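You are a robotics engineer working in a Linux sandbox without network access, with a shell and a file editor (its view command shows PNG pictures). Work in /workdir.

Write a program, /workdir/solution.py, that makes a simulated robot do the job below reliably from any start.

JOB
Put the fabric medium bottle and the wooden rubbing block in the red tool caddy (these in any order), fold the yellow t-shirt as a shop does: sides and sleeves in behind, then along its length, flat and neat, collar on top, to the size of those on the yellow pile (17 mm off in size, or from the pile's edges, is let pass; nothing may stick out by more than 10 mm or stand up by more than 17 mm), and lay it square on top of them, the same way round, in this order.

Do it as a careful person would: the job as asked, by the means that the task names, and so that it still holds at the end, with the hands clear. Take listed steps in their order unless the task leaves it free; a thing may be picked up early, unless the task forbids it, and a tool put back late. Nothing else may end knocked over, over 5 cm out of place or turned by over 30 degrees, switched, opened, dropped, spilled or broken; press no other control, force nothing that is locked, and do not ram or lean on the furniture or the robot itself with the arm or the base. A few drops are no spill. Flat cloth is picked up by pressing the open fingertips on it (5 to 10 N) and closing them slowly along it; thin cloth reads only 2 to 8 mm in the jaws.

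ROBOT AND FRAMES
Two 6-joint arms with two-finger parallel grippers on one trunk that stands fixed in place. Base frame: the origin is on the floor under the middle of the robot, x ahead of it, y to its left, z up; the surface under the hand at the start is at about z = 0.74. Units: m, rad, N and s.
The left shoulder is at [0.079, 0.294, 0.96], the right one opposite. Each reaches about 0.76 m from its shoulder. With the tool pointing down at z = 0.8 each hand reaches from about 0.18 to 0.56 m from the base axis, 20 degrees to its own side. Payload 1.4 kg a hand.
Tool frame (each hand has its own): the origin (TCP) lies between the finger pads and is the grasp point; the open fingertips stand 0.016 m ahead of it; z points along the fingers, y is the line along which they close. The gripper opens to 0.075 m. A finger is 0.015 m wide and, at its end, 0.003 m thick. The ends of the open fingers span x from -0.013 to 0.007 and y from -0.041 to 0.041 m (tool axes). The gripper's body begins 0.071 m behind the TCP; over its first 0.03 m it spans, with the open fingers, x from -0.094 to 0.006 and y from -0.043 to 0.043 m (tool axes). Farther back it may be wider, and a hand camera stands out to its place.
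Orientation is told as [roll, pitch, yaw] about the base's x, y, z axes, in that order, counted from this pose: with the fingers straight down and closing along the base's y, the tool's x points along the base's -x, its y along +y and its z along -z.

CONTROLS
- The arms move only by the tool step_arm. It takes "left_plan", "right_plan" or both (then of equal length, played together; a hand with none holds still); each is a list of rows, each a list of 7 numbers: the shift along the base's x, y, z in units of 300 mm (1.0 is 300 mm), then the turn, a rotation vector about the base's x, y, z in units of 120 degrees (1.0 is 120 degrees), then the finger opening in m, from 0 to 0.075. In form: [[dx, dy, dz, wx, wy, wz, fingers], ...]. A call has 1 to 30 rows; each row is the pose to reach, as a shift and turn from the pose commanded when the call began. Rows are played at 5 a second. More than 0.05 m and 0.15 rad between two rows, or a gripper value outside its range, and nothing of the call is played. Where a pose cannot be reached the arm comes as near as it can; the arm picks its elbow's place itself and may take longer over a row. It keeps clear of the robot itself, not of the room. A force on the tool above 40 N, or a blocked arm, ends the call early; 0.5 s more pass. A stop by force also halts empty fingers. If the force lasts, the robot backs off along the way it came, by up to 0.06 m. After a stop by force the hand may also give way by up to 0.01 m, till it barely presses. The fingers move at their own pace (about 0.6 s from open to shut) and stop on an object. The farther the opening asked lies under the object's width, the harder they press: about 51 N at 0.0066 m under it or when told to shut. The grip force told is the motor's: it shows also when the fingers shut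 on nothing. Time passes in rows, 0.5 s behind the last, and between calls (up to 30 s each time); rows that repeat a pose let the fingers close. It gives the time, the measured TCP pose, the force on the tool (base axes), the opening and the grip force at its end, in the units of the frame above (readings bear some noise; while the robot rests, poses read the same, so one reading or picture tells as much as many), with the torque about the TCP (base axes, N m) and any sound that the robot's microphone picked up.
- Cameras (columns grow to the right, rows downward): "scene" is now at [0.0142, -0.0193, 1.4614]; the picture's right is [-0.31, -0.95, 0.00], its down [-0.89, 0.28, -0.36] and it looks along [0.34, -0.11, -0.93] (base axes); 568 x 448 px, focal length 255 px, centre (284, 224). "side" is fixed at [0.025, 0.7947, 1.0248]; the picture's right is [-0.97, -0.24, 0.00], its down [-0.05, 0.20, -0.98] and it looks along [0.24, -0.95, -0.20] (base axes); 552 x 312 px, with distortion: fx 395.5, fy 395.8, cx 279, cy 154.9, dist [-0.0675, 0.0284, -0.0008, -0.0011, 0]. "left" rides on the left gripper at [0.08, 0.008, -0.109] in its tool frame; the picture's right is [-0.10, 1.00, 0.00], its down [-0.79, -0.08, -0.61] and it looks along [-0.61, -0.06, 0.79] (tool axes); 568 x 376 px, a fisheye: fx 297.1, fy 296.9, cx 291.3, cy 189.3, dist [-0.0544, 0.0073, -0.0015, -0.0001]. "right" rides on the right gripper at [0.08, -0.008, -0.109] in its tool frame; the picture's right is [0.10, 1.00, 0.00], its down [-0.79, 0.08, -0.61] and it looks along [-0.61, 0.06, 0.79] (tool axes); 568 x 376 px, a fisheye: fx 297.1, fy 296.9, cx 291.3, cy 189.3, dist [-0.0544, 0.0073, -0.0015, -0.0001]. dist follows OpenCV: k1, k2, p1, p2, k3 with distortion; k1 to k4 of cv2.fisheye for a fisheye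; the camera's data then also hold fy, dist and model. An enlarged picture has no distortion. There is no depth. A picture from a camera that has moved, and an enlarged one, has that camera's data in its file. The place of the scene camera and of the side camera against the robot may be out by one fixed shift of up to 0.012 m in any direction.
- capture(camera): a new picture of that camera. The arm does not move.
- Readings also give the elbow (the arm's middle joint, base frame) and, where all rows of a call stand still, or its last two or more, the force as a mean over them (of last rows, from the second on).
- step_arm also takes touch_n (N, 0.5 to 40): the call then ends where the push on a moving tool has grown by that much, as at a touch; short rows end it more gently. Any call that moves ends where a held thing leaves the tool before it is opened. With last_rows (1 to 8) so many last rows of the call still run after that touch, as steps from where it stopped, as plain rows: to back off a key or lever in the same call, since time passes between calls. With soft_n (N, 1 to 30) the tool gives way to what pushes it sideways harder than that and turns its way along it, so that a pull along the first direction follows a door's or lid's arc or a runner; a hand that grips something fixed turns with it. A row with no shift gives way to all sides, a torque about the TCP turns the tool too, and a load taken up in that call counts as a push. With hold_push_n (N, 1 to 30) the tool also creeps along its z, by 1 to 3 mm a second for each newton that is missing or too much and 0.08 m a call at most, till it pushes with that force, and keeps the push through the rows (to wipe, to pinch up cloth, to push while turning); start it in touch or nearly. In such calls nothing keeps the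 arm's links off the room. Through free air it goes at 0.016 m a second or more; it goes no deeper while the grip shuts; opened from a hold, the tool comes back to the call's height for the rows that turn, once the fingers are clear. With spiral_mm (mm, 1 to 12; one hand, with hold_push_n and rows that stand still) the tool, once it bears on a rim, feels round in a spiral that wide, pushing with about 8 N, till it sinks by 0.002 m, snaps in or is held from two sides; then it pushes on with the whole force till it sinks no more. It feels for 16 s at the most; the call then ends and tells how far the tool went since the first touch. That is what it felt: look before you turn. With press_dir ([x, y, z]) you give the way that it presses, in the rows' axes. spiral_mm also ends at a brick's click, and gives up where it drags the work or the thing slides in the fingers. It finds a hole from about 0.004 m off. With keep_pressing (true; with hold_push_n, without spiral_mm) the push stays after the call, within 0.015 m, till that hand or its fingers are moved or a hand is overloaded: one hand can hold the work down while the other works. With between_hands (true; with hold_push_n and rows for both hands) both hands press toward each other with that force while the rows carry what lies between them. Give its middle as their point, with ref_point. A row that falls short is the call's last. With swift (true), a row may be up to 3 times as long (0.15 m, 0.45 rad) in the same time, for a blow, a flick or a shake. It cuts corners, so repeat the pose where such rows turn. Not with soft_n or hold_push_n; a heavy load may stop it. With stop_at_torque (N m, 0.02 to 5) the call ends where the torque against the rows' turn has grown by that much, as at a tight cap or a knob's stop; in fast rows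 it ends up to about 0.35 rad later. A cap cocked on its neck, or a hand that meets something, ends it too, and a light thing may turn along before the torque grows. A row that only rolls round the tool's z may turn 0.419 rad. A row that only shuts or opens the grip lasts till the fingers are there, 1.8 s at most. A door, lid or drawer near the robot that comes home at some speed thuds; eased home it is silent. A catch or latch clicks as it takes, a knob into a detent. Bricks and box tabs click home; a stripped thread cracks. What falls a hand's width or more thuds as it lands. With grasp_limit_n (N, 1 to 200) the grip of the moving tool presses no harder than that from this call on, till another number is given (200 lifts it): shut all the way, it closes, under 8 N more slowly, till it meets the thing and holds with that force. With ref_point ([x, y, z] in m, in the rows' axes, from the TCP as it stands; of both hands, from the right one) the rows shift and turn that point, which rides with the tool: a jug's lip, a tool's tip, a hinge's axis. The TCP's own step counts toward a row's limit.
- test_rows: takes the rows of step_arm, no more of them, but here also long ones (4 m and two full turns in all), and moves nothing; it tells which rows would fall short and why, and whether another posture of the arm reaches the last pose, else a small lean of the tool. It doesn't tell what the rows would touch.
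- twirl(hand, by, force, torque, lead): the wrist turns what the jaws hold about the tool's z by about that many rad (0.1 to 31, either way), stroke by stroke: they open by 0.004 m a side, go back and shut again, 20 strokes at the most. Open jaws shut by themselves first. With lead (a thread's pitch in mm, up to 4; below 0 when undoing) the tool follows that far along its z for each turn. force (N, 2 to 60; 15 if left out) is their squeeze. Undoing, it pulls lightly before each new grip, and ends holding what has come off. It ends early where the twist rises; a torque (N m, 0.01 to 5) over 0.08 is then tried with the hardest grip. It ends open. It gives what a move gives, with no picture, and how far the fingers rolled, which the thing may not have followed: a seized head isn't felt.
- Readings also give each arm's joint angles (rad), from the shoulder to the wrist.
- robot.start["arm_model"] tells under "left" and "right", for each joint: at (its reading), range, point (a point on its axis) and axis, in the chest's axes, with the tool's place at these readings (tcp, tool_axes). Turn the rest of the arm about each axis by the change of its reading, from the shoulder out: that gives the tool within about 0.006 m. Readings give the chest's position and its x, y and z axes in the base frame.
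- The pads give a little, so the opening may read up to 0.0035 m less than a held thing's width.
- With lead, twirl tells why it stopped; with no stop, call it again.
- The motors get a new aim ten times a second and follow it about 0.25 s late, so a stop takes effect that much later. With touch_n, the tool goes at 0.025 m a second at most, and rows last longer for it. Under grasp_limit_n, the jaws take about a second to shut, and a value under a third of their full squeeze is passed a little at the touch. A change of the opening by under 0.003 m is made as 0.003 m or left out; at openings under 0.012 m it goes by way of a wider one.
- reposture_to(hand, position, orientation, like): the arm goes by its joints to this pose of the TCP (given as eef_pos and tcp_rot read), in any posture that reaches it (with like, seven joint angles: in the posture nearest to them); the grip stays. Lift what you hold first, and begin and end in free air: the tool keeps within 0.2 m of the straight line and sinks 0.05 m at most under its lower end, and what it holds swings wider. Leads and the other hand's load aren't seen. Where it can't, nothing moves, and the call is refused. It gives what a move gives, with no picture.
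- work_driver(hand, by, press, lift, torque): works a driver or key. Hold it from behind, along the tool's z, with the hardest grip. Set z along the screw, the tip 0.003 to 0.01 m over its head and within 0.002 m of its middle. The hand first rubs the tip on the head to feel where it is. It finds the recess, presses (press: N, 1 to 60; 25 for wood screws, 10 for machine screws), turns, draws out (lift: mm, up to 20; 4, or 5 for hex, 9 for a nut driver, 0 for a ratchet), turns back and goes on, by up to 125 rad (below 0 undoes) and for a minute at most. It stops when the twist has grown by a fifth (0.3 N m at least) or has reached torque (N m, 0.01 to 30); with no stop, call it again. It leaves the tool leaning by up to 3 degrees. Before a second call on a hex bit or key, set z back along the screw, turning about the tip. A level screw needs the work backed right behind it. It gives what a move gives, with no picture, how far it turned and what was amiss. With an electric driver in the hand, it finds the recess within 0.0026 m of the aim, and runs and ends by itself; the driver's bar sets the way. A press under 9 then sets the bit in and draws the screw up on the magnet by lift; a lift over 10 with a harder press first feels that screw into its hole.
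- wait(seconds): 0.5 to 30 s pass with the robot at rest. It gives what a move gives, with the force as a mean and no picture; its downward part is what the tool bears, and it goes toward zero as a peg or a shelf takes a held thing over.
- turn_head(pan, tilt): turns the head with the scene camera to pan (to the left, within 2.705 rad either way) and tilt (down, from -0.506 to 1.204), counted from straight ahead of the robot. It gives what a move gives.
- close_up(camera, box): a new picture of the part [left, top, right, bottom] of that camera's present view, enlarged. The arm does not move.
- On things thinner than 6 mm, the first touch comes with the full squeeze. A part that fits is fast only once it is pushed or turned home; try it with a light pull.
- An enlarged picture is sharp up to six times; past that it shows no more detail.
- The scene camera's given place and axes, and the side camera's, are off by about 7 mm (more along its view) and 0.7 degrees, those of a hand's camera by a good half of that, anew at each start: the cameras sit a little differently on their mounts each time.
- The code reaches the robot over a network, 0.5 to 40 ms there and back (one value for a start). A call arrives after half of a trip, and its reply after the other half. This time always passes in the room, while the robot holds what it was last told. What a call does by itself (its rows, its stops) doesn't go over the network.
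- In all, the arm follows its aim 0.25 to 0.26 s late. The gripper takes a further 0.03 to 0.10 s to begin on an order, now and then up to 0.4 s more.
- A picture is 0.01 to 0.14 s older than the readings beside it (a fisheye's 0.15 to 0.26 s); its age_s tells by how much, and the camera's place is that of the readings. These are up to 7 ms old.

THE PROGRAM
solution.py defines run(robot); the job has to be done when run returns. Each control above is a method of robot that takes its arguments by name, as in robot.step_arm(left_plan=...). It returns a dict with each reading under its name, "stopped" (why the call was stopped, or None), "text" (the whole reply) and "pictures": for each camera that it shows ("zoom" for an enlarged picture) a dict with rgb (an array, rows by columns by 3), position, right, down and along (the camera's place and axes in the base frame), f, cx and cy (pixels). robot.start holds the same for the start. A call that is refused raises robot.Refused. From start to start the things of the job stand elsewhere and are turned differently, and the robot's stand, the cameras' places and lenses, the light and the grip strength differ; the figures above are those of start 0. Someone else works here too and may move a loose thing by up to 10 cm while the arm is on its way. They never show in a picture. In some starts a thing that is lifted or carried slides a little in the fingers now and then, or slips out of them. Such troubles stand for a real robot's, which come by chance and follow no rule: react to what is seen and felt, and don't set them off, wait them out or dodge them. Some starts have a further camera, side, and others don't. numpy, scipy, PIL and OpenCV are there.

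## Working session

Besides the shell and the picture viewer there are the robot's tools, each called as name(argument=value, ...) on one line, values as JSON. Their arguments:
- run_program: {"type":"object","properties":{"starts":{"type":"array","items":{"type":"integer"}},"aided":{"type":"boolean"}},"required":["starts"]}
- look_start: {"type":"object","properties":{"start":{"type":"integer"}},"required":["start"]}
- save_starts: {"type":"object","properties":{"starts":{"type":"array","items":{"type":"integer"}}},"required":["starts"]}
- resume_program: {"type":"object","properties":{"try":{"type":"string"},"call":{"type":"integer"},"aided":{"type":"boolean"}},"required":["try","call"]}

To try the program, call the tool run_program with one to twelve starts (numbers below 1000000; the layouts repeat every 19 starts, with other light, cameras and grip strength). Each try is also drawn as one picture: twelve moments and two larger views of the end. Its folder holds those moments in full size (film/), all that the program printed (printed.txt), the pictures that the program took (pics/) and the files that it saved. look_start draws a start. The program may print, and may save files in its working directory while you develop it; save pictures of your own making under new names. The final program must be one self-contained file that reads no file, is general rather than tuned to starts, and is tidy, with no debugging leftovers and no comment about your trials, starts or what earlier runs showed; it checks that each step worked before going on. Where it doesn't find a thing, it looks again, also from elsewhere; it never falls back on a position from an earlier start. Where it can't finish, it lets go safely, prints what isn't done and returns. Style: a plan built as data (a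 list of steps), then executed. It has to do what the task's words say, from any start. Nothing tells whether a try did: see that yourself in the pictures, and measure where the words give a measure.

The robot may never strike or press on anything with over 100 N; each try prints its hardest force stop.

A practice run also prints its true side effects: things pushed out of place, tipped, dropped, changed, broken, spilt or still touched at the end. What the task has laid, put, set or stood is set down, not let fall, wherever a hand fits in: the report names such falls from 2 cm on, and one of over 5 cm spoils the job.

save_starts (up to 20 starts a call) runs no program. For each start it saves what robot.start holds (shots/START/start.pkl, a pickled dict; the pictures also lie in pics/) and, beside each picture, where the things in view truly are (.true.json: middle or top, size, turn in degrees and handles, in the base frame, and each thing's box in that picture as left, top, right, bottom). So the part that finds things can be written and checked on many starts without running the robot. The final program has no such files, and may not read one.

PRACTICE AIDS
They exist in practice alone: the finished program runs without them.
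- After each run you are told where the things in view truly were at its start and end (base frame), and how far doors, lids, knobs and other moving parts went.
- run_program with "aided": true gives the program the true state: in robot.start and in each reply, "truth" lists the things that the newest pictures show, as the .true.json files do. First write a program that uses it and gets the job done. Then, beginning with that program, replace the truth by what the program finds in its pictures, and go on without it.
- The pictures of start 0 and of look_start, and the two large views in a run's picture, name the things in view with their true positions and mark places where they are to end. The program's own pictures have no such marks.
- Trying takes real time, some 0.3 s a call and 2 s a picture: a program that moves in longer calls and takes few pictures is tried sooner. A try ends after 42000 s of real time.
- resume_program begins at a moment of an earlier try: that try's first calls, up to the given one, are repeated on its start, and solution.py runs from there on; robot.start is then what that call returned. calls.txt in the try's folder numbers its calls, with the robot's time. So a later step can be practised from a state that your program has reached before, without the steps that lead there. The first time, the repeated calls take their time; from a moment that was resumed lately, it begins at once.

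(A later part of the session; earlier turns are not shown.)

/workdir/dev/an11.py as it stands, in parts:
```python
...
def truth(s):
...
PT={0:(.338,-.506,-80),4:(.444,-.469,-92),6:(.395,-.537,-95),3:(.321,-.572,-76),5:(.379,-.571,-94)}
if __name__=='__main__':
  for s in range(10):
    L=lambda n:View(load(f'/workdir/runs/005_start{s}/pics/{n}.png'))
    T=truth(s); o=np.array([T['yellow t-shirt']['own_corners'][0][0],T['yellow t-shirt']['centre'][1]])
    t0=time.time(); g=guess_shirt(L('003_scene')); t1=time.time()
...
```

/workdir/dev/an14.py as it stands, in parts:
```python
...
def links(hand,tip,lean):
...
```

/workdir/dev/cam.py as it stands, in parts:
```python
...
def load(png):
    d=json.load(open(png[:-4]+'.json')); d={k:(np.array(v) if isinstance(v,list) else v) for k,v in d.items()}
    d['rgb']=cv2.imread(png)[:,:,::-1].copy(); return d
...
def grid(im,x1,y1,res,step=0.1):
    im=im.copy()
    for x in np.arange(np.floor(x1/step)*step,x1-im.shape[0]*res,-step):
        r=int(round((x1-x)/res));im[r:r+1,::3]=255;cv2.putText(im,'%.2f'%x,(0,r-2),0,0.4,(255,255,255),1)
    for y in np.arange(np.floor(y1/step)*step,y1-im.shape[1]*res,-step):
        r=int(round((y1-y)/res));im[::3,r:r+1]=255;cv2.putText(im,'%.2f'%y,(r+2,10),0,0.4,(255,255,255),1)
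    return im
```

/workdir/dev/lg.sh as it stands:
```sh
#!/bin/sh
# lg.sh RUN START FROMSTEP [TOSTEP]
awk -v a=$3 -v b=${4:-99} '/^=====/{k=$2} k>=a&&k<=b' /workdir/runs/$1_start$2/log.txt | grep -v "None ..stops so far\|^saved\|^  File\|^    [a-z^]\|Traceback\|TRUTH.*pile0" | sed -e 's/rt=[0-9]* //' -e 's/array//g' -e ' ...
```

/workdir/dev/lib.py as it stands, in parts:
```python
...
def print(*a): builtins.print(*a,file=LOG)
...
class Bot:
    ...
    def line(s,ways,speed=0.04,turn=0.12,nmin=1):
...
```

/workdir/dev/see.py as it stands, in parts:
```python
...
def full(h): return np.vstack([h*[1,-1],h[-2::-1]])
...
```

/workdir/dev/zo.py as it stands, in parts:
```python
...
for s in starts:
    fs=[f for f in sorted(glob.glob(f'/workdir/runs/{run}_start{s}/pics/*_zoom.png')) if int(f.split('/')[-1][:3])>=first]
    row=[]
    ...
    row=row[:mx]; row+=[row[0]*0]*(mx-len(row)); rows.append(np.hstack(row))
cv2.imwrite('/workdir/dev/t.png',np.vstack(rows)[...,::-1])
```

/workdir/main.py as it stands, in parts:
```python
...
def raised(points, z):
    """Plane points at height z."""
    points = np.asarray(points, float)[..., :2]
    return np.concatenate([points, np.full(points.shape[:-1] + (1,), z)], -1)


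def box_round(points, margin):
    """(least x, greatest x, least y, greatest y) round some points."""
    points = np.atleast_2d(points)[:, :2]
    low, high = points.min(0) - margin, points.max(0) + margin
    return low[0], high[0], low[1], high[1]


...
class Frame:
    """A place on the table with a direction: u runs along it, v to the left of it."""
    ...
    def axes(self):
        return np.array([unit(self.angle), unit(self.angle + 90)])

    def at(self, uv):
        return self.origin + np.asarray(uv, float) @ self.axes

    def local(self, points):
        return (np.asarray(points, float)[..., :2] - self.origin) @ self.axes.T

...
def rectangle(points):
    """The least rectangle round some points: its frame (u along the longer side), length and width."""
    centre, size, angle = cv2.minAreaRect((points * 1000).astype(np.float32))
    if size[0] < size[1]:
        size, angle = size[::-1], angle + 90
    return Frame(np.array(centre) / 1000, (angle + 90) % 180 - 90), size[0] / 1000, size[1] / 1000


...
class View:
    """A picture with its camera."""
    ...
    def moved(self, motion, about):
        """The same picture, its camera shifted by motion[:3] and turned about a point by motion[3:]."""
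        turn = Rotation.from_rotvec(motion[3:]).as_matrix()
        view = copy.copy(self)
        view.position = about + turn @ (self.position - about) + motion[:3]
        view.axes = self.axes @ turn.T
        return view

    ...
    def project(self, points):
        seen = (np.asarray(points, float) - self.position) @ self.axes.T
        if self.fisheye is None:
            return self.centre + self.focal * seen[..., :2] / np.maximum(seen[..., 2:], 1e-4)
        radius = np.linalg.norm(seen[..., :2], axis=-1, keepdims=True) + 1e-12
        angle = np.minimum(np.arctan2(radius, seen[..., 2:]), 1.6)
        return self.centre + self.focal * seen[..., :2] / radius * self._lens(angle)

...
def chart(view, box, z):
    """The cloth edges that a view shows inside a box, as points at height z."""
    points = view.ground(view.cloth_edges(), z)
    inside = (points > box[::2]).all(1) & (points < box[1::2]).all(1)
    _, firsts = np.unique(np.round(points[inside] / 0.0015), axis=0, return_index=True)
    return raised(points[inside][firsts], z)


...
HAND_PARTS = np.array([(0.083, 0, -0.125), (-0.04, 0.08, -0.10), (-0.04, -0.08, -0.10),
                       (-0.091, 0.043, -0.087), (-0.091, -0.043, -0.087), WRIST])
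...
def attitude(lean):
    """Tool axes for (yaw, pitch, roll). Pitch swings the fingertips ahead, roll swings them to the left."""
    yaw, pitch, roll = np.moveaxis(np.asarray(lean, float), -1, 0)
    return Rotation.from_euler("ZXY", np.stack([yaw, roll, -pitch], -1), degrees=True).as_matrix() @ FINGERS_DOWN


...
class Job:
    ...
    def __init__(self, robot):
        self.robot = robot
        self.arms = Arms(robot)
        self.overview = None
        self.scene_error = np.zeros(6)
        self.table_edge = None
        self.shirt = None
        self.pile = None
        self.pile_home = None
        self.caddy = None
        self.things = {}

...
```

```bash
cd /workdir; cat > dev/an15.py <<'E'
import sys; sys.path.insert(0,'/workdir/dev')
from an14 import *
D=[d for f in glob.glob('runs/015_*/probe.pkl') for d in pickle.load(open(f,'rb'))]
X=[];Y=[]
for d in D:
    r=np.array(d['rows']); m=re.findall(r'\(row (\d+): ([^;]*);',d['text'])
    if not m: X.append(r[-1]);Y.append('ok'); continue
    k,why=min((int(k),w) for k,w in m)
    X.append(r[k-1]);Y.append(why)
X=np.array(X);Y=np.array(Y)
print(len(D[0]['rows']),np.array(D[0]['rows'])[-3:]); print([d['text'] for d in D if 'other arm' in d['text']][0][:600])
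keep=(Y=='ok')|np.array(['other arm' in y for y in Y]); X=X[keep]; hit=Y[keep]!='ok'
def spheres(hand,tip,lean):
    L=links(hand,tip,lean); axes=attitude(lean)
    P=[];G=[]
    def add(a,b,ts,g):
        for t in ts: P.append(L[a]+t*(L[b]-L[a])); G.append(g)
    add('S','E',(.2,.4,.6,.8),0); add('E','K',(0,),1); add('K','J4',(0,.2,.4,.6,.8),2); add('J4','W',(0,),3); add('J4','W',(1,),4); add('W','B',(.5,),5); add('W','B',(1,),6)
    add('B','T',(.5,),7); add('B','T',(1,),8); add('C','C',(0,),9)
    for k in(1,2): P.append(tip+axes@HAND_PARTS[k]); G.append(10)
    return np.stack(P,1),np.array(G)
A,G=spheres('left',X[:,0,:3],X[:,0,3:]);B,_=spheres('right',X[:,1,:3],X[:,1,3:])
Dm=np.linalg.norm(A[:,:,None]-B[:,None],axis=3)
def gap(r): return (Dm-r[G][:,None]-r[G][None]).min((1,2))
from scipy.optimize import minimize
r0=np.array([.06,.06,.06,.06,.055,.05,.05,.025,.02,.035,.025])
def loss(r):
    g=gap(r)/.004
    return 8*np.logaddexp(0,g[hit]).sum()+np.logaddexp(0,-g[~hit]).sum()+(((r-r0)/.015)**2).sum()
r=minimize(loss,r0,method='Powell').x
print('r',r.round(3),loss(r)); g=gap(r)
print('hits',np.sort(g[hit])[-15:]); 
for m in(-.02,-.01,0,.005,.01,.02): print(m,'missed',(g[hit]>m).sum(),'false',(g[~hit]<m).sum(),'of',(~hit).sum())
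Q=Dm-r[G][:,None]-r[G][None]
for i in np.argsort(-np.where(hit,g,-9))[:8]: a,b=np.unravel_index(Q[i].argmin(),Q[i].shape); print('hit',g[i].round(3),G[a],G[b],X[i].ravel())
for i in np.argsort(np.where(~hit,g,9))[:12]: a,b=np.unravel_index(Q[i].argmin(),Q[i].shape); print('ok',g[i].round(3),G[a],G[b],X[i].ravel())
E
python3 dev/an15.py; cat solution.py
```

```text
30 [[[  0.279  -0.154   0.882   3.555  16.775 -49.962]
  [  0.641  -0.247   0.882 -10.141  38.776  -3.854]]

 [[  0.278  -0.165   0.88    3.682  17.374 -51.032]
  [  0.644  -0.247   0.88  -10.503  38.733  -3.991]]

 [[  0.278  -0.176   0.879   3.809  17.974 -52.102]
  [  0.646  -0.247   0.879 -10.866  38.689  -4.129]]]
left hand would fall short: row 29, 30 (row 29: the arm would meet the other arm; short by 0.005 m and 0.0 rad; another posture of the arm reaches the last pose)
r [0.087 0.06  0.074 0.038 0.075 0.038 0.031 0.025 0.013 0.009 0.012] 535.7221947677511
hits [-0.002 -0.    -0.     0.     0.001  0.001  0.001  0.002  0.003  0.003  0.003  0.004  0.005  0.006  0.007]
-0.02 missed 44 false 18 of 1463
-0.01 missed 32 false 43 of 1463
0 missed 12 false 93 of 1463
0.005 missed 2 false 132 of 1463
0.01 missed 0 false 168 of 1463
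0.02 missed 0 false 251 of 1463
hit 0.007 4 0 [  0.254  -0.15    0.934   3.649   4.877 -10.484   0.609  -0.205   0.934  13.297  34.15   -1.973]
hit 0.006 4 2 [  0.277  -0.156   0.892  -9.152 -19.116 -40.753   0.643  -0.143   0.892  10.438  61.223   6.177]
hit 0.005 4 2 [  0.242  -0.034   0.767   8.703 -27.839  -6.482   0.612  -0.01    0.767  11.329  57.072  26.692]
hit 0.004 10 0 [  0.245  -0.098   0.9   -17.223   5.077 -15.199   0.608  -0.099   0.9     4.293  33.288   0.016]
hit 0.003 10 0 [  0.281  -0.142   0.955  -1.373   4.366 -15.264   0.656  -0.13    0.955  11.416  39.947  29.191]
hit 0.003 4 4 [  0.288  -0.033   0.866 -77.758  35.395   6.965   0.283  -0.147   0.866  75.654   7.05  -11.891]
hit 0.003 4 2 [  0.253  -0.096   0.81   -9.323 -17.163 -12.496   0.608  -0.199   0.81   -8.688  55.793   1.953]
hit 0.002 4 2 [  0.26   -0.054   0.768  -1.897 -18.036 -17.359   0.623  -0.052   0.768  17.491  57.32    1.687]
ok -0.086 4 4 [  0.402  -0.082   0.793 -96.574   0.184  10.558   0.404  -0.167   0.793  97.364  14.619 -17.833]
ok -0.063 4 2 [  0.301  -0.019   0.801   2.367 -23.032  -5.608   0.676  -0.003   0.801  -2.021  59.13    2.253]
ok -0.051 4 4 [  0.261  -0.06    0.892 -55.418  21.639  -1.021   0.279  -0.139   0.892 112.246   2.001 -17.177]
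ok -0.049 4 0 [ 0.282 -0.18   0.822 -3.072 18.176 -0.904  0.652 -0.153  0.822  6.218 45.521 -5.8  ]
ok -0.044 4 2 [  0.265  -0.092   0.872   2.518 -28.144 -19.263   0.639  -0.055   0.872  11.579  58.189  -5.576]
ok -0.04 4 2 [  0.288  -0.061   0.896  -5.768 -14.552  -8.417   0.648  -0.073   0.896   8.963  52.023  -5.306]
ok -0.04 4 0 [  0.221  -0.228   0.82    0.603  14.13   -8.678   0.579  -0.34    0.82  -18.939  30.425  -7.853]
ok -0.038 4 4 [  0.476  -0.126   0.771 -65.228  27.587  -2.351   0.486  -0.211   0.771 102.483   5.559  -2.854]
ok -0.032 4 0 [  0.292  -0.174   0.841 -12.977   9.784  -9.659   0.666  -0.195   0.841  -9.02   44.304  -8.395]
ok -0.03 4 4 [  0.332  -0.081   0.892 -96.565  12.799   3.815   0.325  -0.204   0.892  75.945  12.364  -5.734]
ok -0.03 3 2 [  0.223  -0.093   0.904 -10.536 -14.253  -5.73    0.592  -0.063   0.904  16.654  46.455   3.132]
ok -0.028 4 2 [ 0.292 -0.034  0.884  8.492 -3.255 -1.529  0.666 -0.009  0.884 -5.316 57.215 27.19 ]
import sys; sys.path.insert(0,'/workdir/dev')
from harness import *
from main import *
import json
def run(robot):
    a=Arms(robot); a.park(rise=0.0)
    rng=np.random.default_rng(START)
    U=rng.uniform
    a.move({'left':[Pose(np.array([.30,.15,.92]),np.array([0,0,-20]),0.0)],'right':[Pose(np.array([.58,-.25,.92]),np.array([0,40,0]),0.0)]})
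    out=[]; t0=time.time()
    while len(out)<260 and time.time()-t0<240:
        if rng.random()<.75:
            th=U(-15,8); L=np.array([U(.21,.32),U(-.28,0),U(.75,1.1)]); R=L+raised(.375*unit(th),0)
            ll=np.array([U(-20,10),U(-30,20),U(-60,0)]); rl=np.array([th+U(-10,15),U(25,65),U(-10,30)])
        else:
            th=U(-20,15); c=np.array([U(.22,.55),U(-.35,0),U(.75,1.03)]); d=raised(U(.04,.075)*unit(th+90),0); L=c+d; R=c-d
            ll=np.array([th-90+U(-10,30),U(0,60),U(-25,25)]); rl=np.array([th+90+U(-30,10),U(0,40),U(-25,25)])
        g={'left':Pose(L,ll,0.0),'right':Pose(R,rl,0.0)}
        rows=[{h:a.aim[h].towards(g[h],k/30) for h in HANDS} for k in range(1,31)]
        ok=[all(reaches(h,r[h].tip,attitude([r[h].lean]))[0] for h in HANDS) for r in rows]+[False]
        rows=rows[:ok.index(False)]
        if len(rows)<20: continue
        plans={h+'_plan':[[*(r[h].tcp-a.aim[h].tcp)/.3,*a.aim[h].turn_to(r[h])/np.radians(120),0.0] for r in rows] for h in HANDS}
        r=robot.test_rows(**plans)
        out.append(dict(rows=[[[*r_[h].tip,*r_[h].lean] for h in HANDS] for r_ in rows],text=r['text'],keys=[k for k in r]))
    pickle.dump(out,open('probe.pkl','wb')); log(len(out),time.time()-t0)
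```

```bash
cd /workdir; python3 - <<'E'
import pickle,glob,re,collections,numpy as np
D=[d for f in glob.glob('runs/015_*/probe.pkl') for d in pickle.load(open(f,'rb'))]
C=collections.Counter(re.sub(r'[\d.]+(, [\d.]+)*','N',d['text']) for d in D)
for k,v in C.most_common(): print(v,k[:260])
for d in D:
    r=np.array(d['rows'])[-1]
    if abs(r[0,0]-.402)<.001 and abs(r[0,1]+.082)<.001: print(r,d['text'],d['keys'])
E
```

```text
1463 every row is in reach
33 left hand would fall short: row N (row N: the arm would meet the other arm; short by N m and N rad; another posture of the arm reaches the last pose)
right hand would fall short: row N (row N: the arm would meet the other arm; short by N m and N rad; another p
18 left hand would fall short: row N (row N: the arm would meet the other arm; short by N m and N rad; another posture of the arm reaches the last pose)
17 left hand would fall short: row N (row N: the arm would meet the robot's body; short by N m and N rad; no clear posture reaches the last pose from here; it does with the tool turned by [-N, -N] rad about the base axes)
13 left hand would fall short: row N (row N: the arm would meet the robot's body; short by N m and N rad; no clear posture reaches the last pose from here; it does with the tool turned by [N, -N] rad about the base axes)
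10 right hand would fall short: row N (row N: the arm would meet the other arm; short by N m and N rad; another posture of the arm reaches the last pose)
1 left hand would fall short: row N (row N: the arm would meet the robot's body; short by N m and N rad; no clear posture reaches the last pose from here)
1 left hand would fall short: row N (row N: the arm would meet the other arm; short by N m and N rad; no clear posture reaches the last pose from here; it does with the tool turned by [-N, -N] rad about the base axes)
1 left hand would fall short: row N (row N: the arm would meet the robot's body; short by N m and N rad; no clear posture reaches the last pose from here; it does with the tool turned by [-N, -N, -N] rad about the base axes)
1 right hand would fall short: row N (row N: the arm would meet the robot's body; short by N m and N rad; no clear posture reaches the last pose from here; it does with the tool turned by [-N] rad about the base axes)
1 left hand would fall short: row N (row N: the arm would meet the robot's body; short by N m and N rad; no clear posture reaches the last pose from here; it does with the tool turned by [N] rad about the base axes)
1 right hand would fall short: row N (row N: the arm would meet the robot's body; short by N m and N rad; no clear posture reaches the last pose from here; it does with the tool turned by [-N, -N] rad about the base axes)
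[[ 4.02212732e-01 -8.24774052e-02  7.93330956e-01 -9.65743810e+01
   1.83902969e-01  1.05583225e+01]
 [ 4.04312463e-01 -1.66980755e-01  7.93330956e-01  9.73635297e+01
   1.46187126e+01 -1.78325724e+01]] every row is in reach ['stopped', 'text', 'every row is in reach', 'truth', 'pictures']
```

```bash
cd /workdir; W=140 dev/lg.sh 014 4 3 3 | grep -v register | head -40; python3 - <<'E'
import sys; sys.path.insert(0,'dev')
from an14 import *
def slack(hand,tip,lean):
    L=links(hand,np.array([tip]),np.array([lean],float)); return .264+np.hypot(.245,.06)-np.linalg.norm(L['J4']-L['S'])
for y in(-.2,-.1,0.0,.03):
  for yaw in(0,12,24):
    print(y,yaw,[ (p,round(max(x for x in np.arange(.3,.8,.002) if slack('right',[x,y,.743],[yaw,p,0])>.025),3)) for p in(25,30,35,40,45,50)])
E
```

```text
===== 3 fold the left side and sleeve in behind
#60 look<locate close_up
#61 t=78.9 move<pinch n=13 L p=[ 0.3527 -0.0511 0.7965] e=[ 3 -3 -1] lean=[-1 2 -1] F=[-3.1, 4.4, -0.2] w=0.0446 g=0.1
#62 sight<pinch capture
#63 t=80.2 pinch<fold_left_side n=3 L p=[ 0.3445 -0.0421 0.7568] e=[-5 6 5] lean=[-1 -1 1] F=[6.3, -3.4, 8.7] w=0.0445 g=0.1
#64 t=80.9 settle<pinch n=1 L p=[ 0.3449 -0.0448 0.7555] e=[-10 9 8] lean=[-1 -2 1] F=[-4.6, 7.1, 11.8] w=0.0443 g=0.1
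#65 t=81.8 settle<pinch n=1 L p=[ 0.3451 -0.0458 0.7549] e=[-14 11 11] lean=[-1 -3 2] F=[-5.3, 7.6, 14.8] w=0.0443 g=0.0
#66 t=83.5 press<pinch n=6 L p=[ 0.3469 -0.048 0.7564] e=[-12 9 6] lean=[-1 -3 1] F=[6.3, -4.9, 9.5] w=0.0445 g=0.0
#67 t=85.2 grip<pinch n=1 L p=[ 0.3489 -0.0562 0.7554] e=[-10 1 6] lean=[-1 -2 0] F=[-6.2, 7.5, 9.1] w=0.0021 g=53.2
#68 t=86.4 pinch<fold_left_side n=1 L p=[ 0.353 -0.055 0.7589] e=[-6 2 0] lean=[-1 -1 0] F=[3.8, -4.1, 1.4] w=0.0505 g=0.1
#69 t=87.1 move<pinch n=1 L p=[ 0.3474 -0.0485 0.7959] e=[-2 -1 -2] lean=[-1 0 -1] F=[6.2, -5.8, -1.0] w=0.0505 g=0.1
#70 sight<pinch capture
#71 t=88.2 pinch<fold_left_side n=2 L p=[ 0.344 -0.0466 0.7553] e=[-5 1 3] lean=[ 0 -1 0] F=[-1.0, 0.4, 2.1] w=0.0505 g=0.1
#72 t=88.9 settle<pinch n=1 L p=[ 0.3516 -0.0502 0.7504] e=[-3 -1 2] lean=[0 0 0] F=[-7.8, 8.0, 1.0] w=0.0505 g=0.1
#73 t=89.6 settle<pinch n=1 L p=[ 0.3487 -0.0474 0.749 ] e=[-4 -1 -1] lean=[ 0 -1 0] F=[7.5, -8.6, -1.1] w=0.0505 g=0.5
#74 t=91.3 press<pinch n=6 L p=[ 0.3485 -0.0477 0.7466] e=[-4 -1 6] lean=[ 0 -1 -1] F=[0.6, -1.2, 7.5] w=0.0505 g=0.0
#75 t=93.4 grip<pinch n=1 L p=[ 0.3471 -0.0506 0.7455] e=[-6 -4 6] lean=[ 0 -1 -1] F=[-1.3, 0.6, 9.2] w=0.0032 g=53.2
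#76 t=95.1 move<carry_cloth n=5 L p=[ 0.2541 -0.0027 0.7438] e=[-6 9 -6] lean=[ 1 -4 -23] F=[3.8, -4.0, -3.6] w=0.0032 g=52.9
#77 look<locate close_up
#78 t=98.9 move<pinch n=15 R p=[0.6251 0.0018 0.8079] e=[ 1 -3 10] lean=[ 0 40 3] F=[-9.3, -5.9, 1.4] w=0.045 g=0.0
#79 sight<pinch capture
#80 t=100.1 pinch<fold_left_side n=3 R p=[0.6244 0.0013 0.7627] e=[ 0 -3 11] lean=[ 0 38 3] F=[-11.1, -4.6, 8.0] w=0.045 g=0.1
#81 t=100.8 settle<pinch n=1 R p=[0.6321 0.0065 0.7607] e=[ 9 -1 19] lean=[ 0 40 3] F=[-10.5, -5.6, 12.9] w=0.045 g=0.0
#82 t=101.5 settle<pinch n=1 R p=[0.6342 0.006 0.7597] e=[19 0 27] lean=[ 0 42 3] F=[-0.4, 0.9, 15.2] w=0.045 g=0.2
#83 t=103.2 press<pinch n=6 R p=[0.6351 0.0065 0.7618] e=[20 1 6] lean=[ 0 43 3] F=[5.7, 4.7, 7.6] w=0.045 g=0.0
#84 t=104.3 grip<pinch n=1 R p=[0.6322 0.0051 0.7596] e=[17 -1 6] lean=[ 0 42 3] F=[-8.8, -6.1, 8.5] w=0.0025 g=53.0
#85 t=109.3 move<carry_cloth n=21 L p=[0.2583 0.0001 0.753 ] e=[ 5 -7 0] lean=[-3 -6 -8] F=[-2.3, 3.2, 2.4] w=0.0032 g=53.2
#85 t=109.3 move<carry_cloth n=21 R p=[ 0.6457 -0.0117 0.7599] e=[10 -6 7] lean=[-4 43 2] F=[-10.2, -7.0, 14.4] w=0.0025 g=52.9
#86 t=110.0 settle<turn_under n=1 L p=[0.2602 0.0082 0.7504] e=[ 7 -6 -3] lean=[-4 -6 -7] F=[6.8, -4.9, -1.9] w=0.0032 g=53.0
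#86 t=110.0 settle<turn_under n=1 R p=[ 0.6521 -0.0028 0.7588] e=[17 -2 13] lean=[-4 44 3] F=[-6.5, -5.2, 17.3] w=0.0025 g=52.8
#87 t=110.7 settle<turn_under n=1 L p=[0.2629 0.0064 0.7518] e=[ 9 -7 -4] lean=[-4 -6 -7] F=[2.4, -0.6, -2.3] w=0.0032 g=52.7
#87 t=110.7 settle<turn_under n=1 R p=[ 0.6559 -0.0041 0.7575] e=[21 0 17] lean=[-4 45 3] F=[-6.7, -2.5, 20.0] w=0.0023 g=53.4
#88 t=111.9 let_go<turn_under n=1 R p=[0.6599 0.0078 0.7593] e=[24 4 19] lean=[-4 46 5] F=[-1.4, 1.1, 16.7] w=0.0243 g=0.2
#89 t=116.1 move<let_go n=18 R p=[ 0.4198 -0.4259 1.2719] e=[ 0 -6 -8] lean=[-18 82 1] F=[-2.4, 1.6, -4.3] w=0.0452 g=0.1
#90 t=116.9 turn_under<fold_left_side n=1 L p=[0.2529 0.0094 0.7562] e=[-1 -4 1] lean=[-5 -8 -2] F=[-3.4, 5.1, 2.0] w=0.0032 g=53.3
#91 t=118.1 let_go<turn_under n=1 L p=[0.2498 0.0214 0.7536] e=[-4 0 -2] lean=[-4 -9 0] F=[2.6, -4.0, -3.0] w=0.0241 g=0.1
#92 t=121.7 move<let_go n=15 L p=[0.3732 0.4232 1.1142] e=[-7 3 -6] lean=[16 58 0] F=[-2.6, -1.3, -3.8] w=0.0452 g=0.1
offsets {'left': ([-0.0105, 0.0113, 0.0018]), 'right': ([-0.0033, 0.0092, 0.0213])}
TRUTH (last seen) yellow t-shirt {'centre': [0.485, -0.096, 0.744], 'corners': [[0.285, -0.227, 0.709], [0.608, -0.312, 0.742], [0.68, 0.002
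TRUTH (last seen) pile {'centre': [0.444, -0.469, 0.771], 'yaw': -92.0, 'tilt': 0}
-0.2 0 [(25, np.float64(0.63)), (30, np.float64(0.652)), (35, np.float64(0.674)), (40, np.float64(0.694)), (45, np.float64(0.714)), (50, np.float64(0.73))]
-0.2 12 [(25, np.float64(0.632)), (30, np.float64(0.654)), (35, np.float64(0.676)), (40, np.float64(0.696)), (45, np.float64(0.714)), (50, np.float64(0.732))]
-0.2 24 [(25, np.float64(0.63)), (30, np.float64(0.65)), (35, np.float64(0.672)), (40, np.float64(0.692)), (45, np.float64(0.71)), (50, np.float64(0.726))]
-0.1 0 [(25, np.float64(0.6)), (30, np.float64(0.622)), (35, np.float64(0.644)), (40, np.float64(0.664)), (45, np.float64(0.684)), (50, np.float64(0.702))]
-0.1 12 [(25, np.float64(0.604)), (30, np.float64(0.628)), (35, np.float64(0.65)), (40, np.float64(0.67)), (45, np.float64(0.69)), (50, np.float64(0.71))]
-0.1 24 [(25, np.float64(0.604)), (30, np.float64(0.628)), (35, np.float64(0.65)), (40, np.float64(0.67)), (45, np.float64(0.69)), (50, np.float64(0.708))]
0.0 0 [(25, np.float64(0.544)), (30, np.float64(0.566)), (35, np.float64(0.588)), (40, np.float64(0.61)), (45, np.float64(0.63)), (50, np.float64(0.65))]
0.0 12 [(25, np.float64(0.552)), (30, np.float64(0.576)), (35, np.float64(0.6)), (40, np.float64(0.624)), (45, np.float64(0.644)), (50, np.float64(0.664))]
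0.0 24 [(25, np.float64(0.556)), (30, np.float64(0.582)), (35, np.float64(0.606)), (40, np.float64(0.63)), (45, np.float64(0.65)), (50, np.float64(0.67))]
0.03 0 [(25, np.float64(0.52)), (30, np.float64(0.544)), (35, np.float64(0.566)), (40, np.float64(0.588)), (45, np.float64(0.608)), (50, np.float64(0.628))]
0.03 12 [(25, np.float64(0.53)), (30, np.float64(0.556)), (35, np.float64(0.58)), (40, np.float64(0.604)), (45, np.float64(0.626)), (50, np.float64(0.646))]
0.03 24 [(25, np.float64(0.536)), (30, np.float64(0.562)), (35, np.float64(0.588)), (40, np.float64(0.612)), (45, np.float64(0.634)), (50, np.float64(0.654))]
```

```bash
cd /workdir; cat > dev/an16.py <<'E'
import sys,glob,pickle,re; sys.path.insert(0,'/workdir/dev'); sys.path.insert(0,'/workdir')
from cam import load
from main import *
import an11
PT={0:(.338,-.506,10),10:(.368,-.542,-5),18:(.404,-.485,-1),2:(.425,-.682,3),4:(.444,-.469,-2),7:(.44,-.583,-4),17:(.324,-.644,5)}
def cases():
    for run,ss in(('013',(0,10,18,2,4,7)),('014',(17,10,4))):
        for s in ss:
            d=f'/workdir/runs/{run}_start{s}'; st=pickle.load(open(d+'/state0.pkl','rb'))
            T=an11.truth(s); o=np.array([T['yellow t-shirt']['own_corners'][0][0],T['yellow t-shirt']['centre'][1]])
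            fs=sorted(glob.glob(d+'/pics/*_zoom.png')); p=load(fs[1]); v=View(p); v=v.moved(st['scene_error'],v.position)
            sh=st['shirt']; yield s,p,v,Frame(sh.at(np.array(PT[s][:2])-o),PT[s][2]+sh.angle)
if __name__=='__main__':
    ims=[]
    for s,p,v,f in cases():
        g=np.stack(np.meshgrid(np.arange(.15,-.15,-.0008),np.arange(.13,-.13,-.0008),indexing='ij'),-1)
        px=(v.project(raised(f.at(g),.779))-.5).astype(np.float32)
        im=cv2.remap(np.ascontiguousarray(p['rgb']),px[...,0],px[...,1],cv2.INTER_LINEAR)
        q=lambda u,w:(int((.13-w)/.0008),int((.15-u)/.0008))
        cv2.rectangle(im,q(.1145,.0945),q(-.1145,-.0945),(255,0,255),1); cv2.putText(im,str(s),(3,14),0,.5,(255,255,255),1); ims.append(im)
    ims.append(ims[0]*0)
    cv2.imwrite('/workdir/dev/t.png',np.vstack([np.hstack(ims[:5]),np.hstack(ims[5:])])[...,::-1])
E
python3 dev/an16.py
```

```text
(no output)
```

View /workdir/dev/t.png

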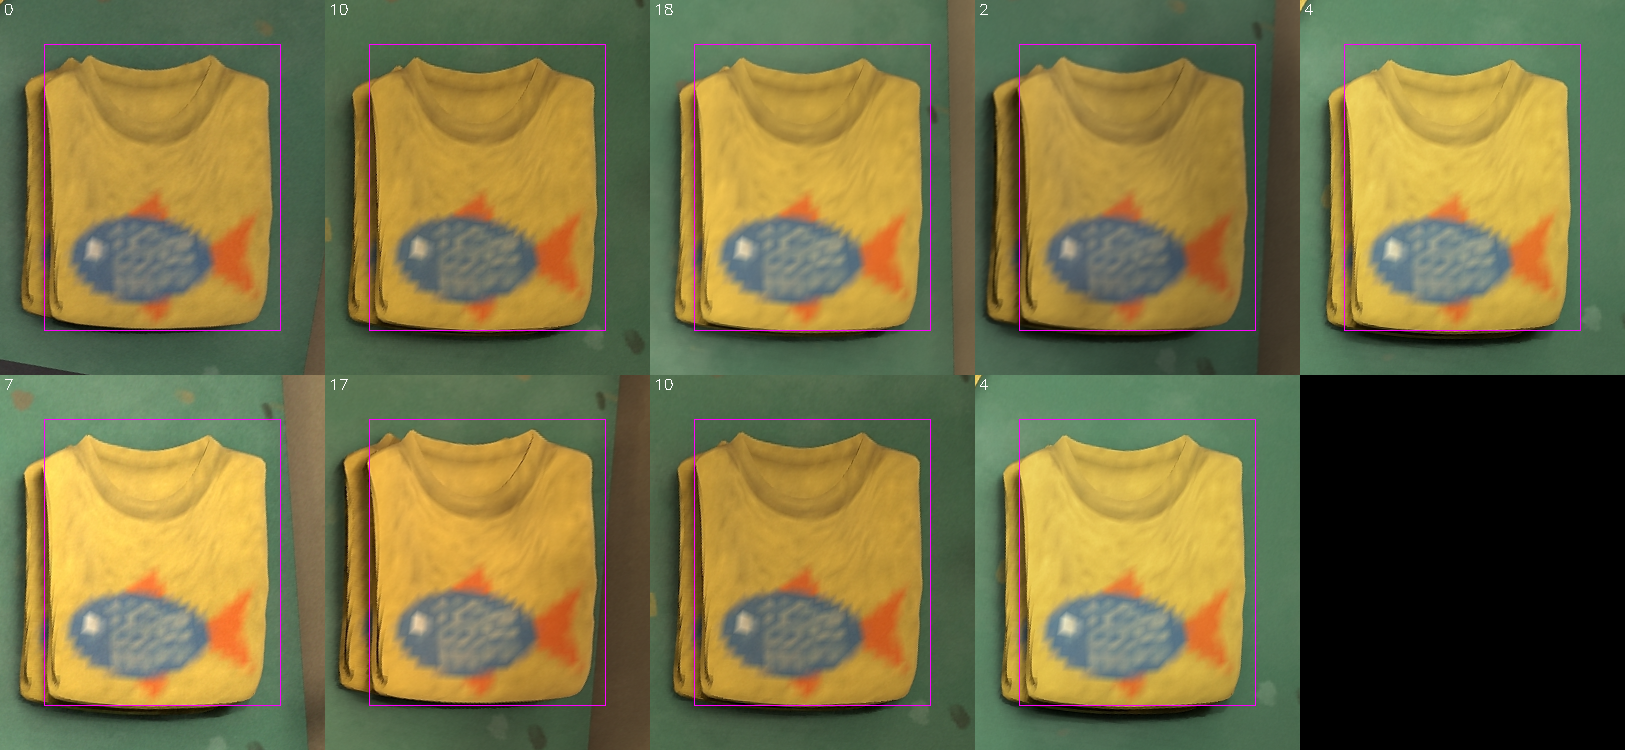

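```bash
cd /workdir; cat > dev/an17.py <<'E'
from an16 import *
import matplotlib; matplotlib.use('Agg'); import matplotlib.pyplot as plt
fig,ax=plt.subplots(1,2,figsize=(16,9))
for s,p,v,f in cases():
    for a,z in zip(ax,(.770,.777)):
        q=f.local(chart(v,box_round(f.origin,.17),z)); a.plot(-q[:,1],q[:,0],'.',ms=1.5)
for a in ax: a.set_aspect(1); a.set_xticks(np.arange(-.12,.121,.02)); a.set_yticks(np.arange(-.13,.131,.01)); a.grid(); a.set_xlim(-.125,.125); a.set_ylim(-.135,.135)
plt.tight_layout(); plt.savefig('/workdir/dev/t.png',dpi=85)
E
cd dev; python3 an17.py
```

```text
Traceback (most recent call last):
  File "/workdir/dev/an17.py", line 2, in <module>
    import matplotlib; matplotlib.use('Agg'); import matplotlib.pyplot as plt
    ^^^^^^^^^^^^^^^^^
ModuleNotFoundError: No module named 'matplotlib'
```

View /workdir/dev/t.png

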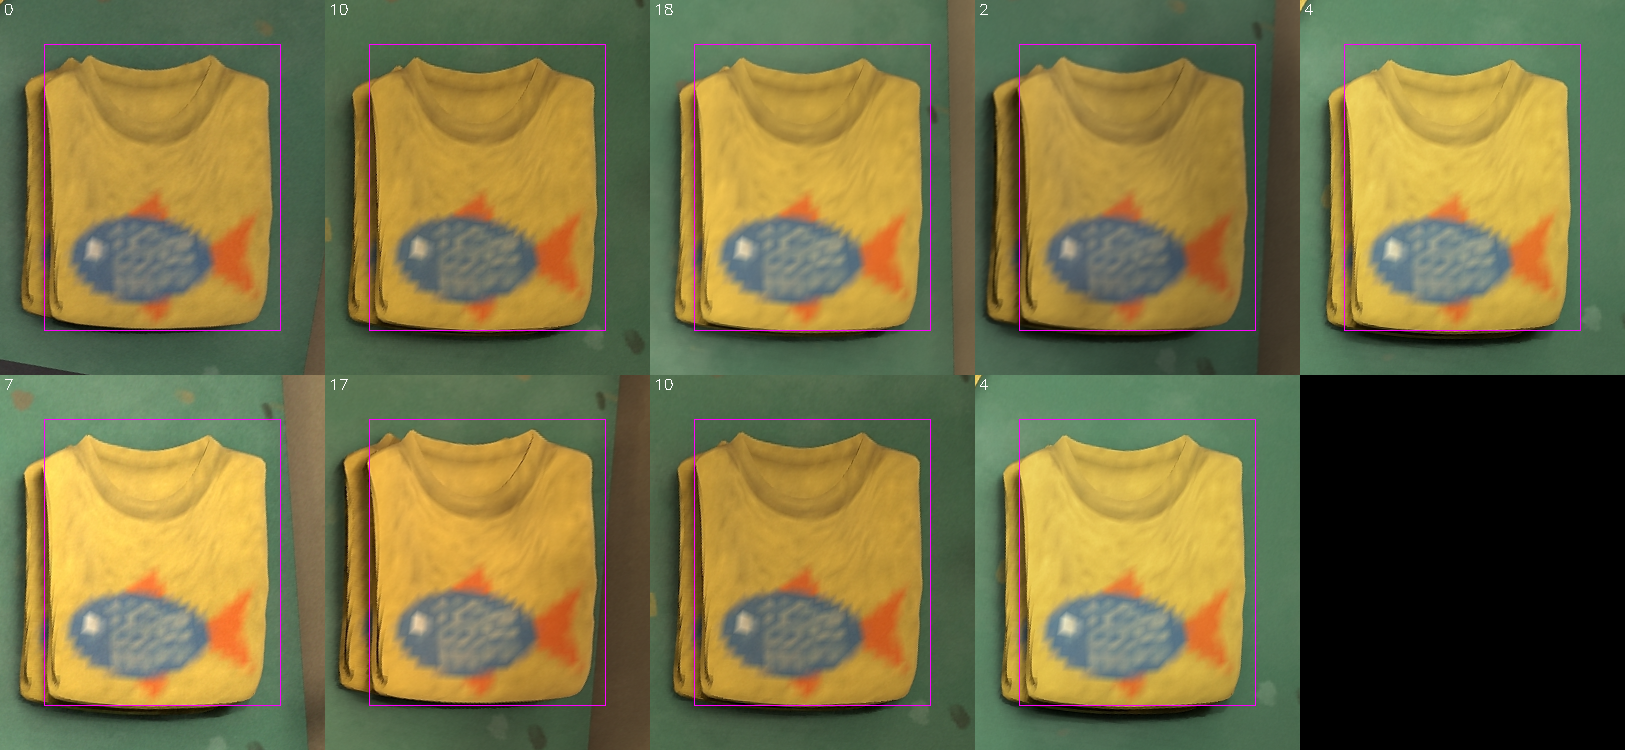

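```bash
cd /workdir; cat > dev/an17.py <<'E'
from an16 import *
im=np.full((760,760,3),255,np.uint8); S=2800
P=lambda u,w:(int(380-w*S),int(380-u*S))
for k in range(-13,14):
    c=(200,200,200) if k%5 else (120,120,120)
    cv2.line(im,P(k/100,.13),P(k/100,-.13),c); cv2.line(im,P(.13,k/100),P(-.13,k/100),c)
rng=np.random.default_rng(1); A=[]
for s,p,v,f in cases():
    q=f.local(chart(v,box_round(f.origin,.17),.771)); c=rng.integers(0,220,3).tolist(); A.append(q)
    for u,w in q: cv2.circle(im,P(u,w),1,c,-1)
cv2.imwrite('/workdir/dev/t.png',im)
A=np.vstack(A)
print([(round(u,2),np.median(A[(abs(A[:,0]-u)<.004)&(A[:,1]<-.07),1]).round(4)) for u in np.arange(-.09,.091,.02)])
print([(round(w,3),np.median(A[(abs(A[:,1]-w)<.002)&(A[:,0]>.07),0]).round(4)) for w in np.arange(-.09,.091,.005)])
E
cd dev; python3 an17.py | sed 's/np.float64//g'
```

```text
[((-0.09), (-0.0869)), ((-0.07), (-0.0901)), ((-0.05), (-0.0917)), ((-0.03), (-0.0922)), ((-0.01), (-0.0942)), ((0.01), (-0.0934)), ((0.03), (-0.0927)), ((0.05), (-0.0919)), ((0.07), (-0.0914)), ((0.09), (-0.0844))]
[((-0.09), (0.0818)), ((-0.085), (0.0914)), ((-0.08), (0.093)), ((-0.075), (0.0943)), ((-0.07), (0.0958)), ((-0.065), (0.0971)), ((-0.06), (0.0985)), ((-0.055), (0.1011)), ((-0.05), (0.106)), ((-0.045), (0.1089)), ((-0.04), (0.1074)), ((-0.035), (0.1051)), ((-0.03), (0.1034)), ((-0.025), (0.1019)), ((-0.02), (0.1004)), ((-0.015), (0.0994)), ((-0.01), (0.0982)), ((-0.005), (0.0976)), ((0.0), (0.0974)), ((0.005), (0.0974)), ((0.01), (0.0975)), ((0.015), (0.0984)), ((0.02), (0.0992)), ((0.025), (0.1001)), ((0.03), (0.1012)), ((0.035), (0.1022)), ((0.04), (0.1035)), ((0.045), (0.1056)), ((0.05), (0.1082)), ((0.055), (0.1078)), ((0.06), (0.1034)), ((0.065), (0.1017)), ((0.07), (0.1001)), ((0.075), (0.0971)), ((0.08), (0.0952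)), ((0.085), (0.0929)), ((0.09), (0.0914))]
```

View /workdir/dev/t.png

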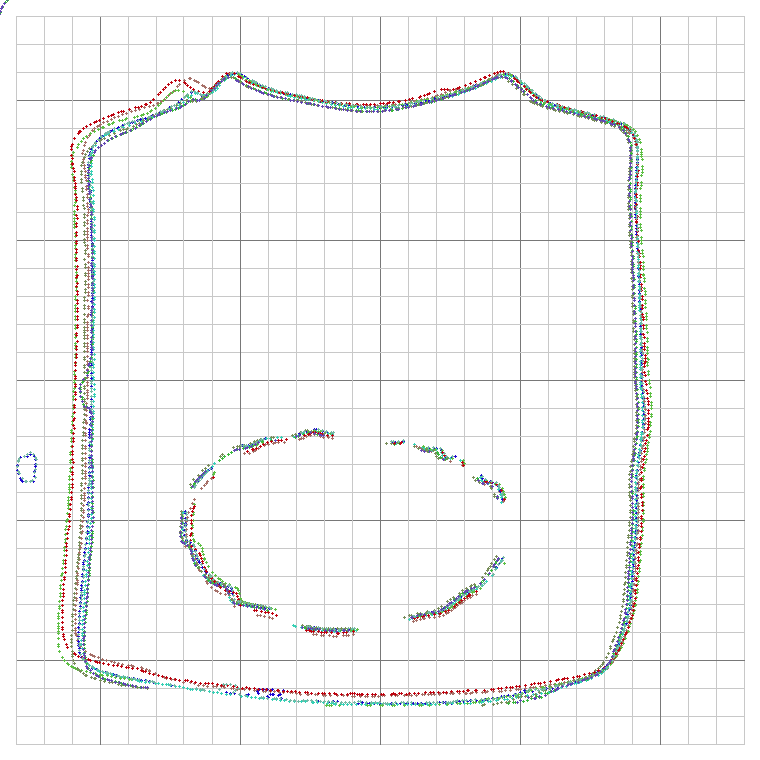

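```bash
cd /workdir; python3 - <<'E'
import sys; sys.path.insert(0,'dev')
from cam import load
from main import *
import pickle
p=load('/workdir/start0/pics/000_side.png'); v=View(p)
tcp=np.array([0.3415, 0.2016, 0.976])
g=np.stack(np.meshgrid(np.arange(.30,-.04,-.0005),np.arange(.14,-.14,-.0005),indexing='ij'),-1)
P=np.stack([tcp[0]+g[...,1],np.full(g.shape[:2],tcp[1]+.04),tcp[2]+g[...,0]],-1)
px=(v.project(P)-.5).astype(np.float32)
im=cv2.remap(np.ascontiguousarray(p['rgb']),px[...,0],px[...,1],cv2.INTER_CUBIC)
im=(255*(im/255.)**.6).astype(np.uint8)
for k in range(-6,7): cv2.line(im,(280+40*k,670),(280+40*k,680),(255,0,0))
cv2.drawMarker(im,(280,600),(255,0,0))
cv2.imwrite('dev/t.png',im[...,::-1])
E
```

```text
(no output)
```

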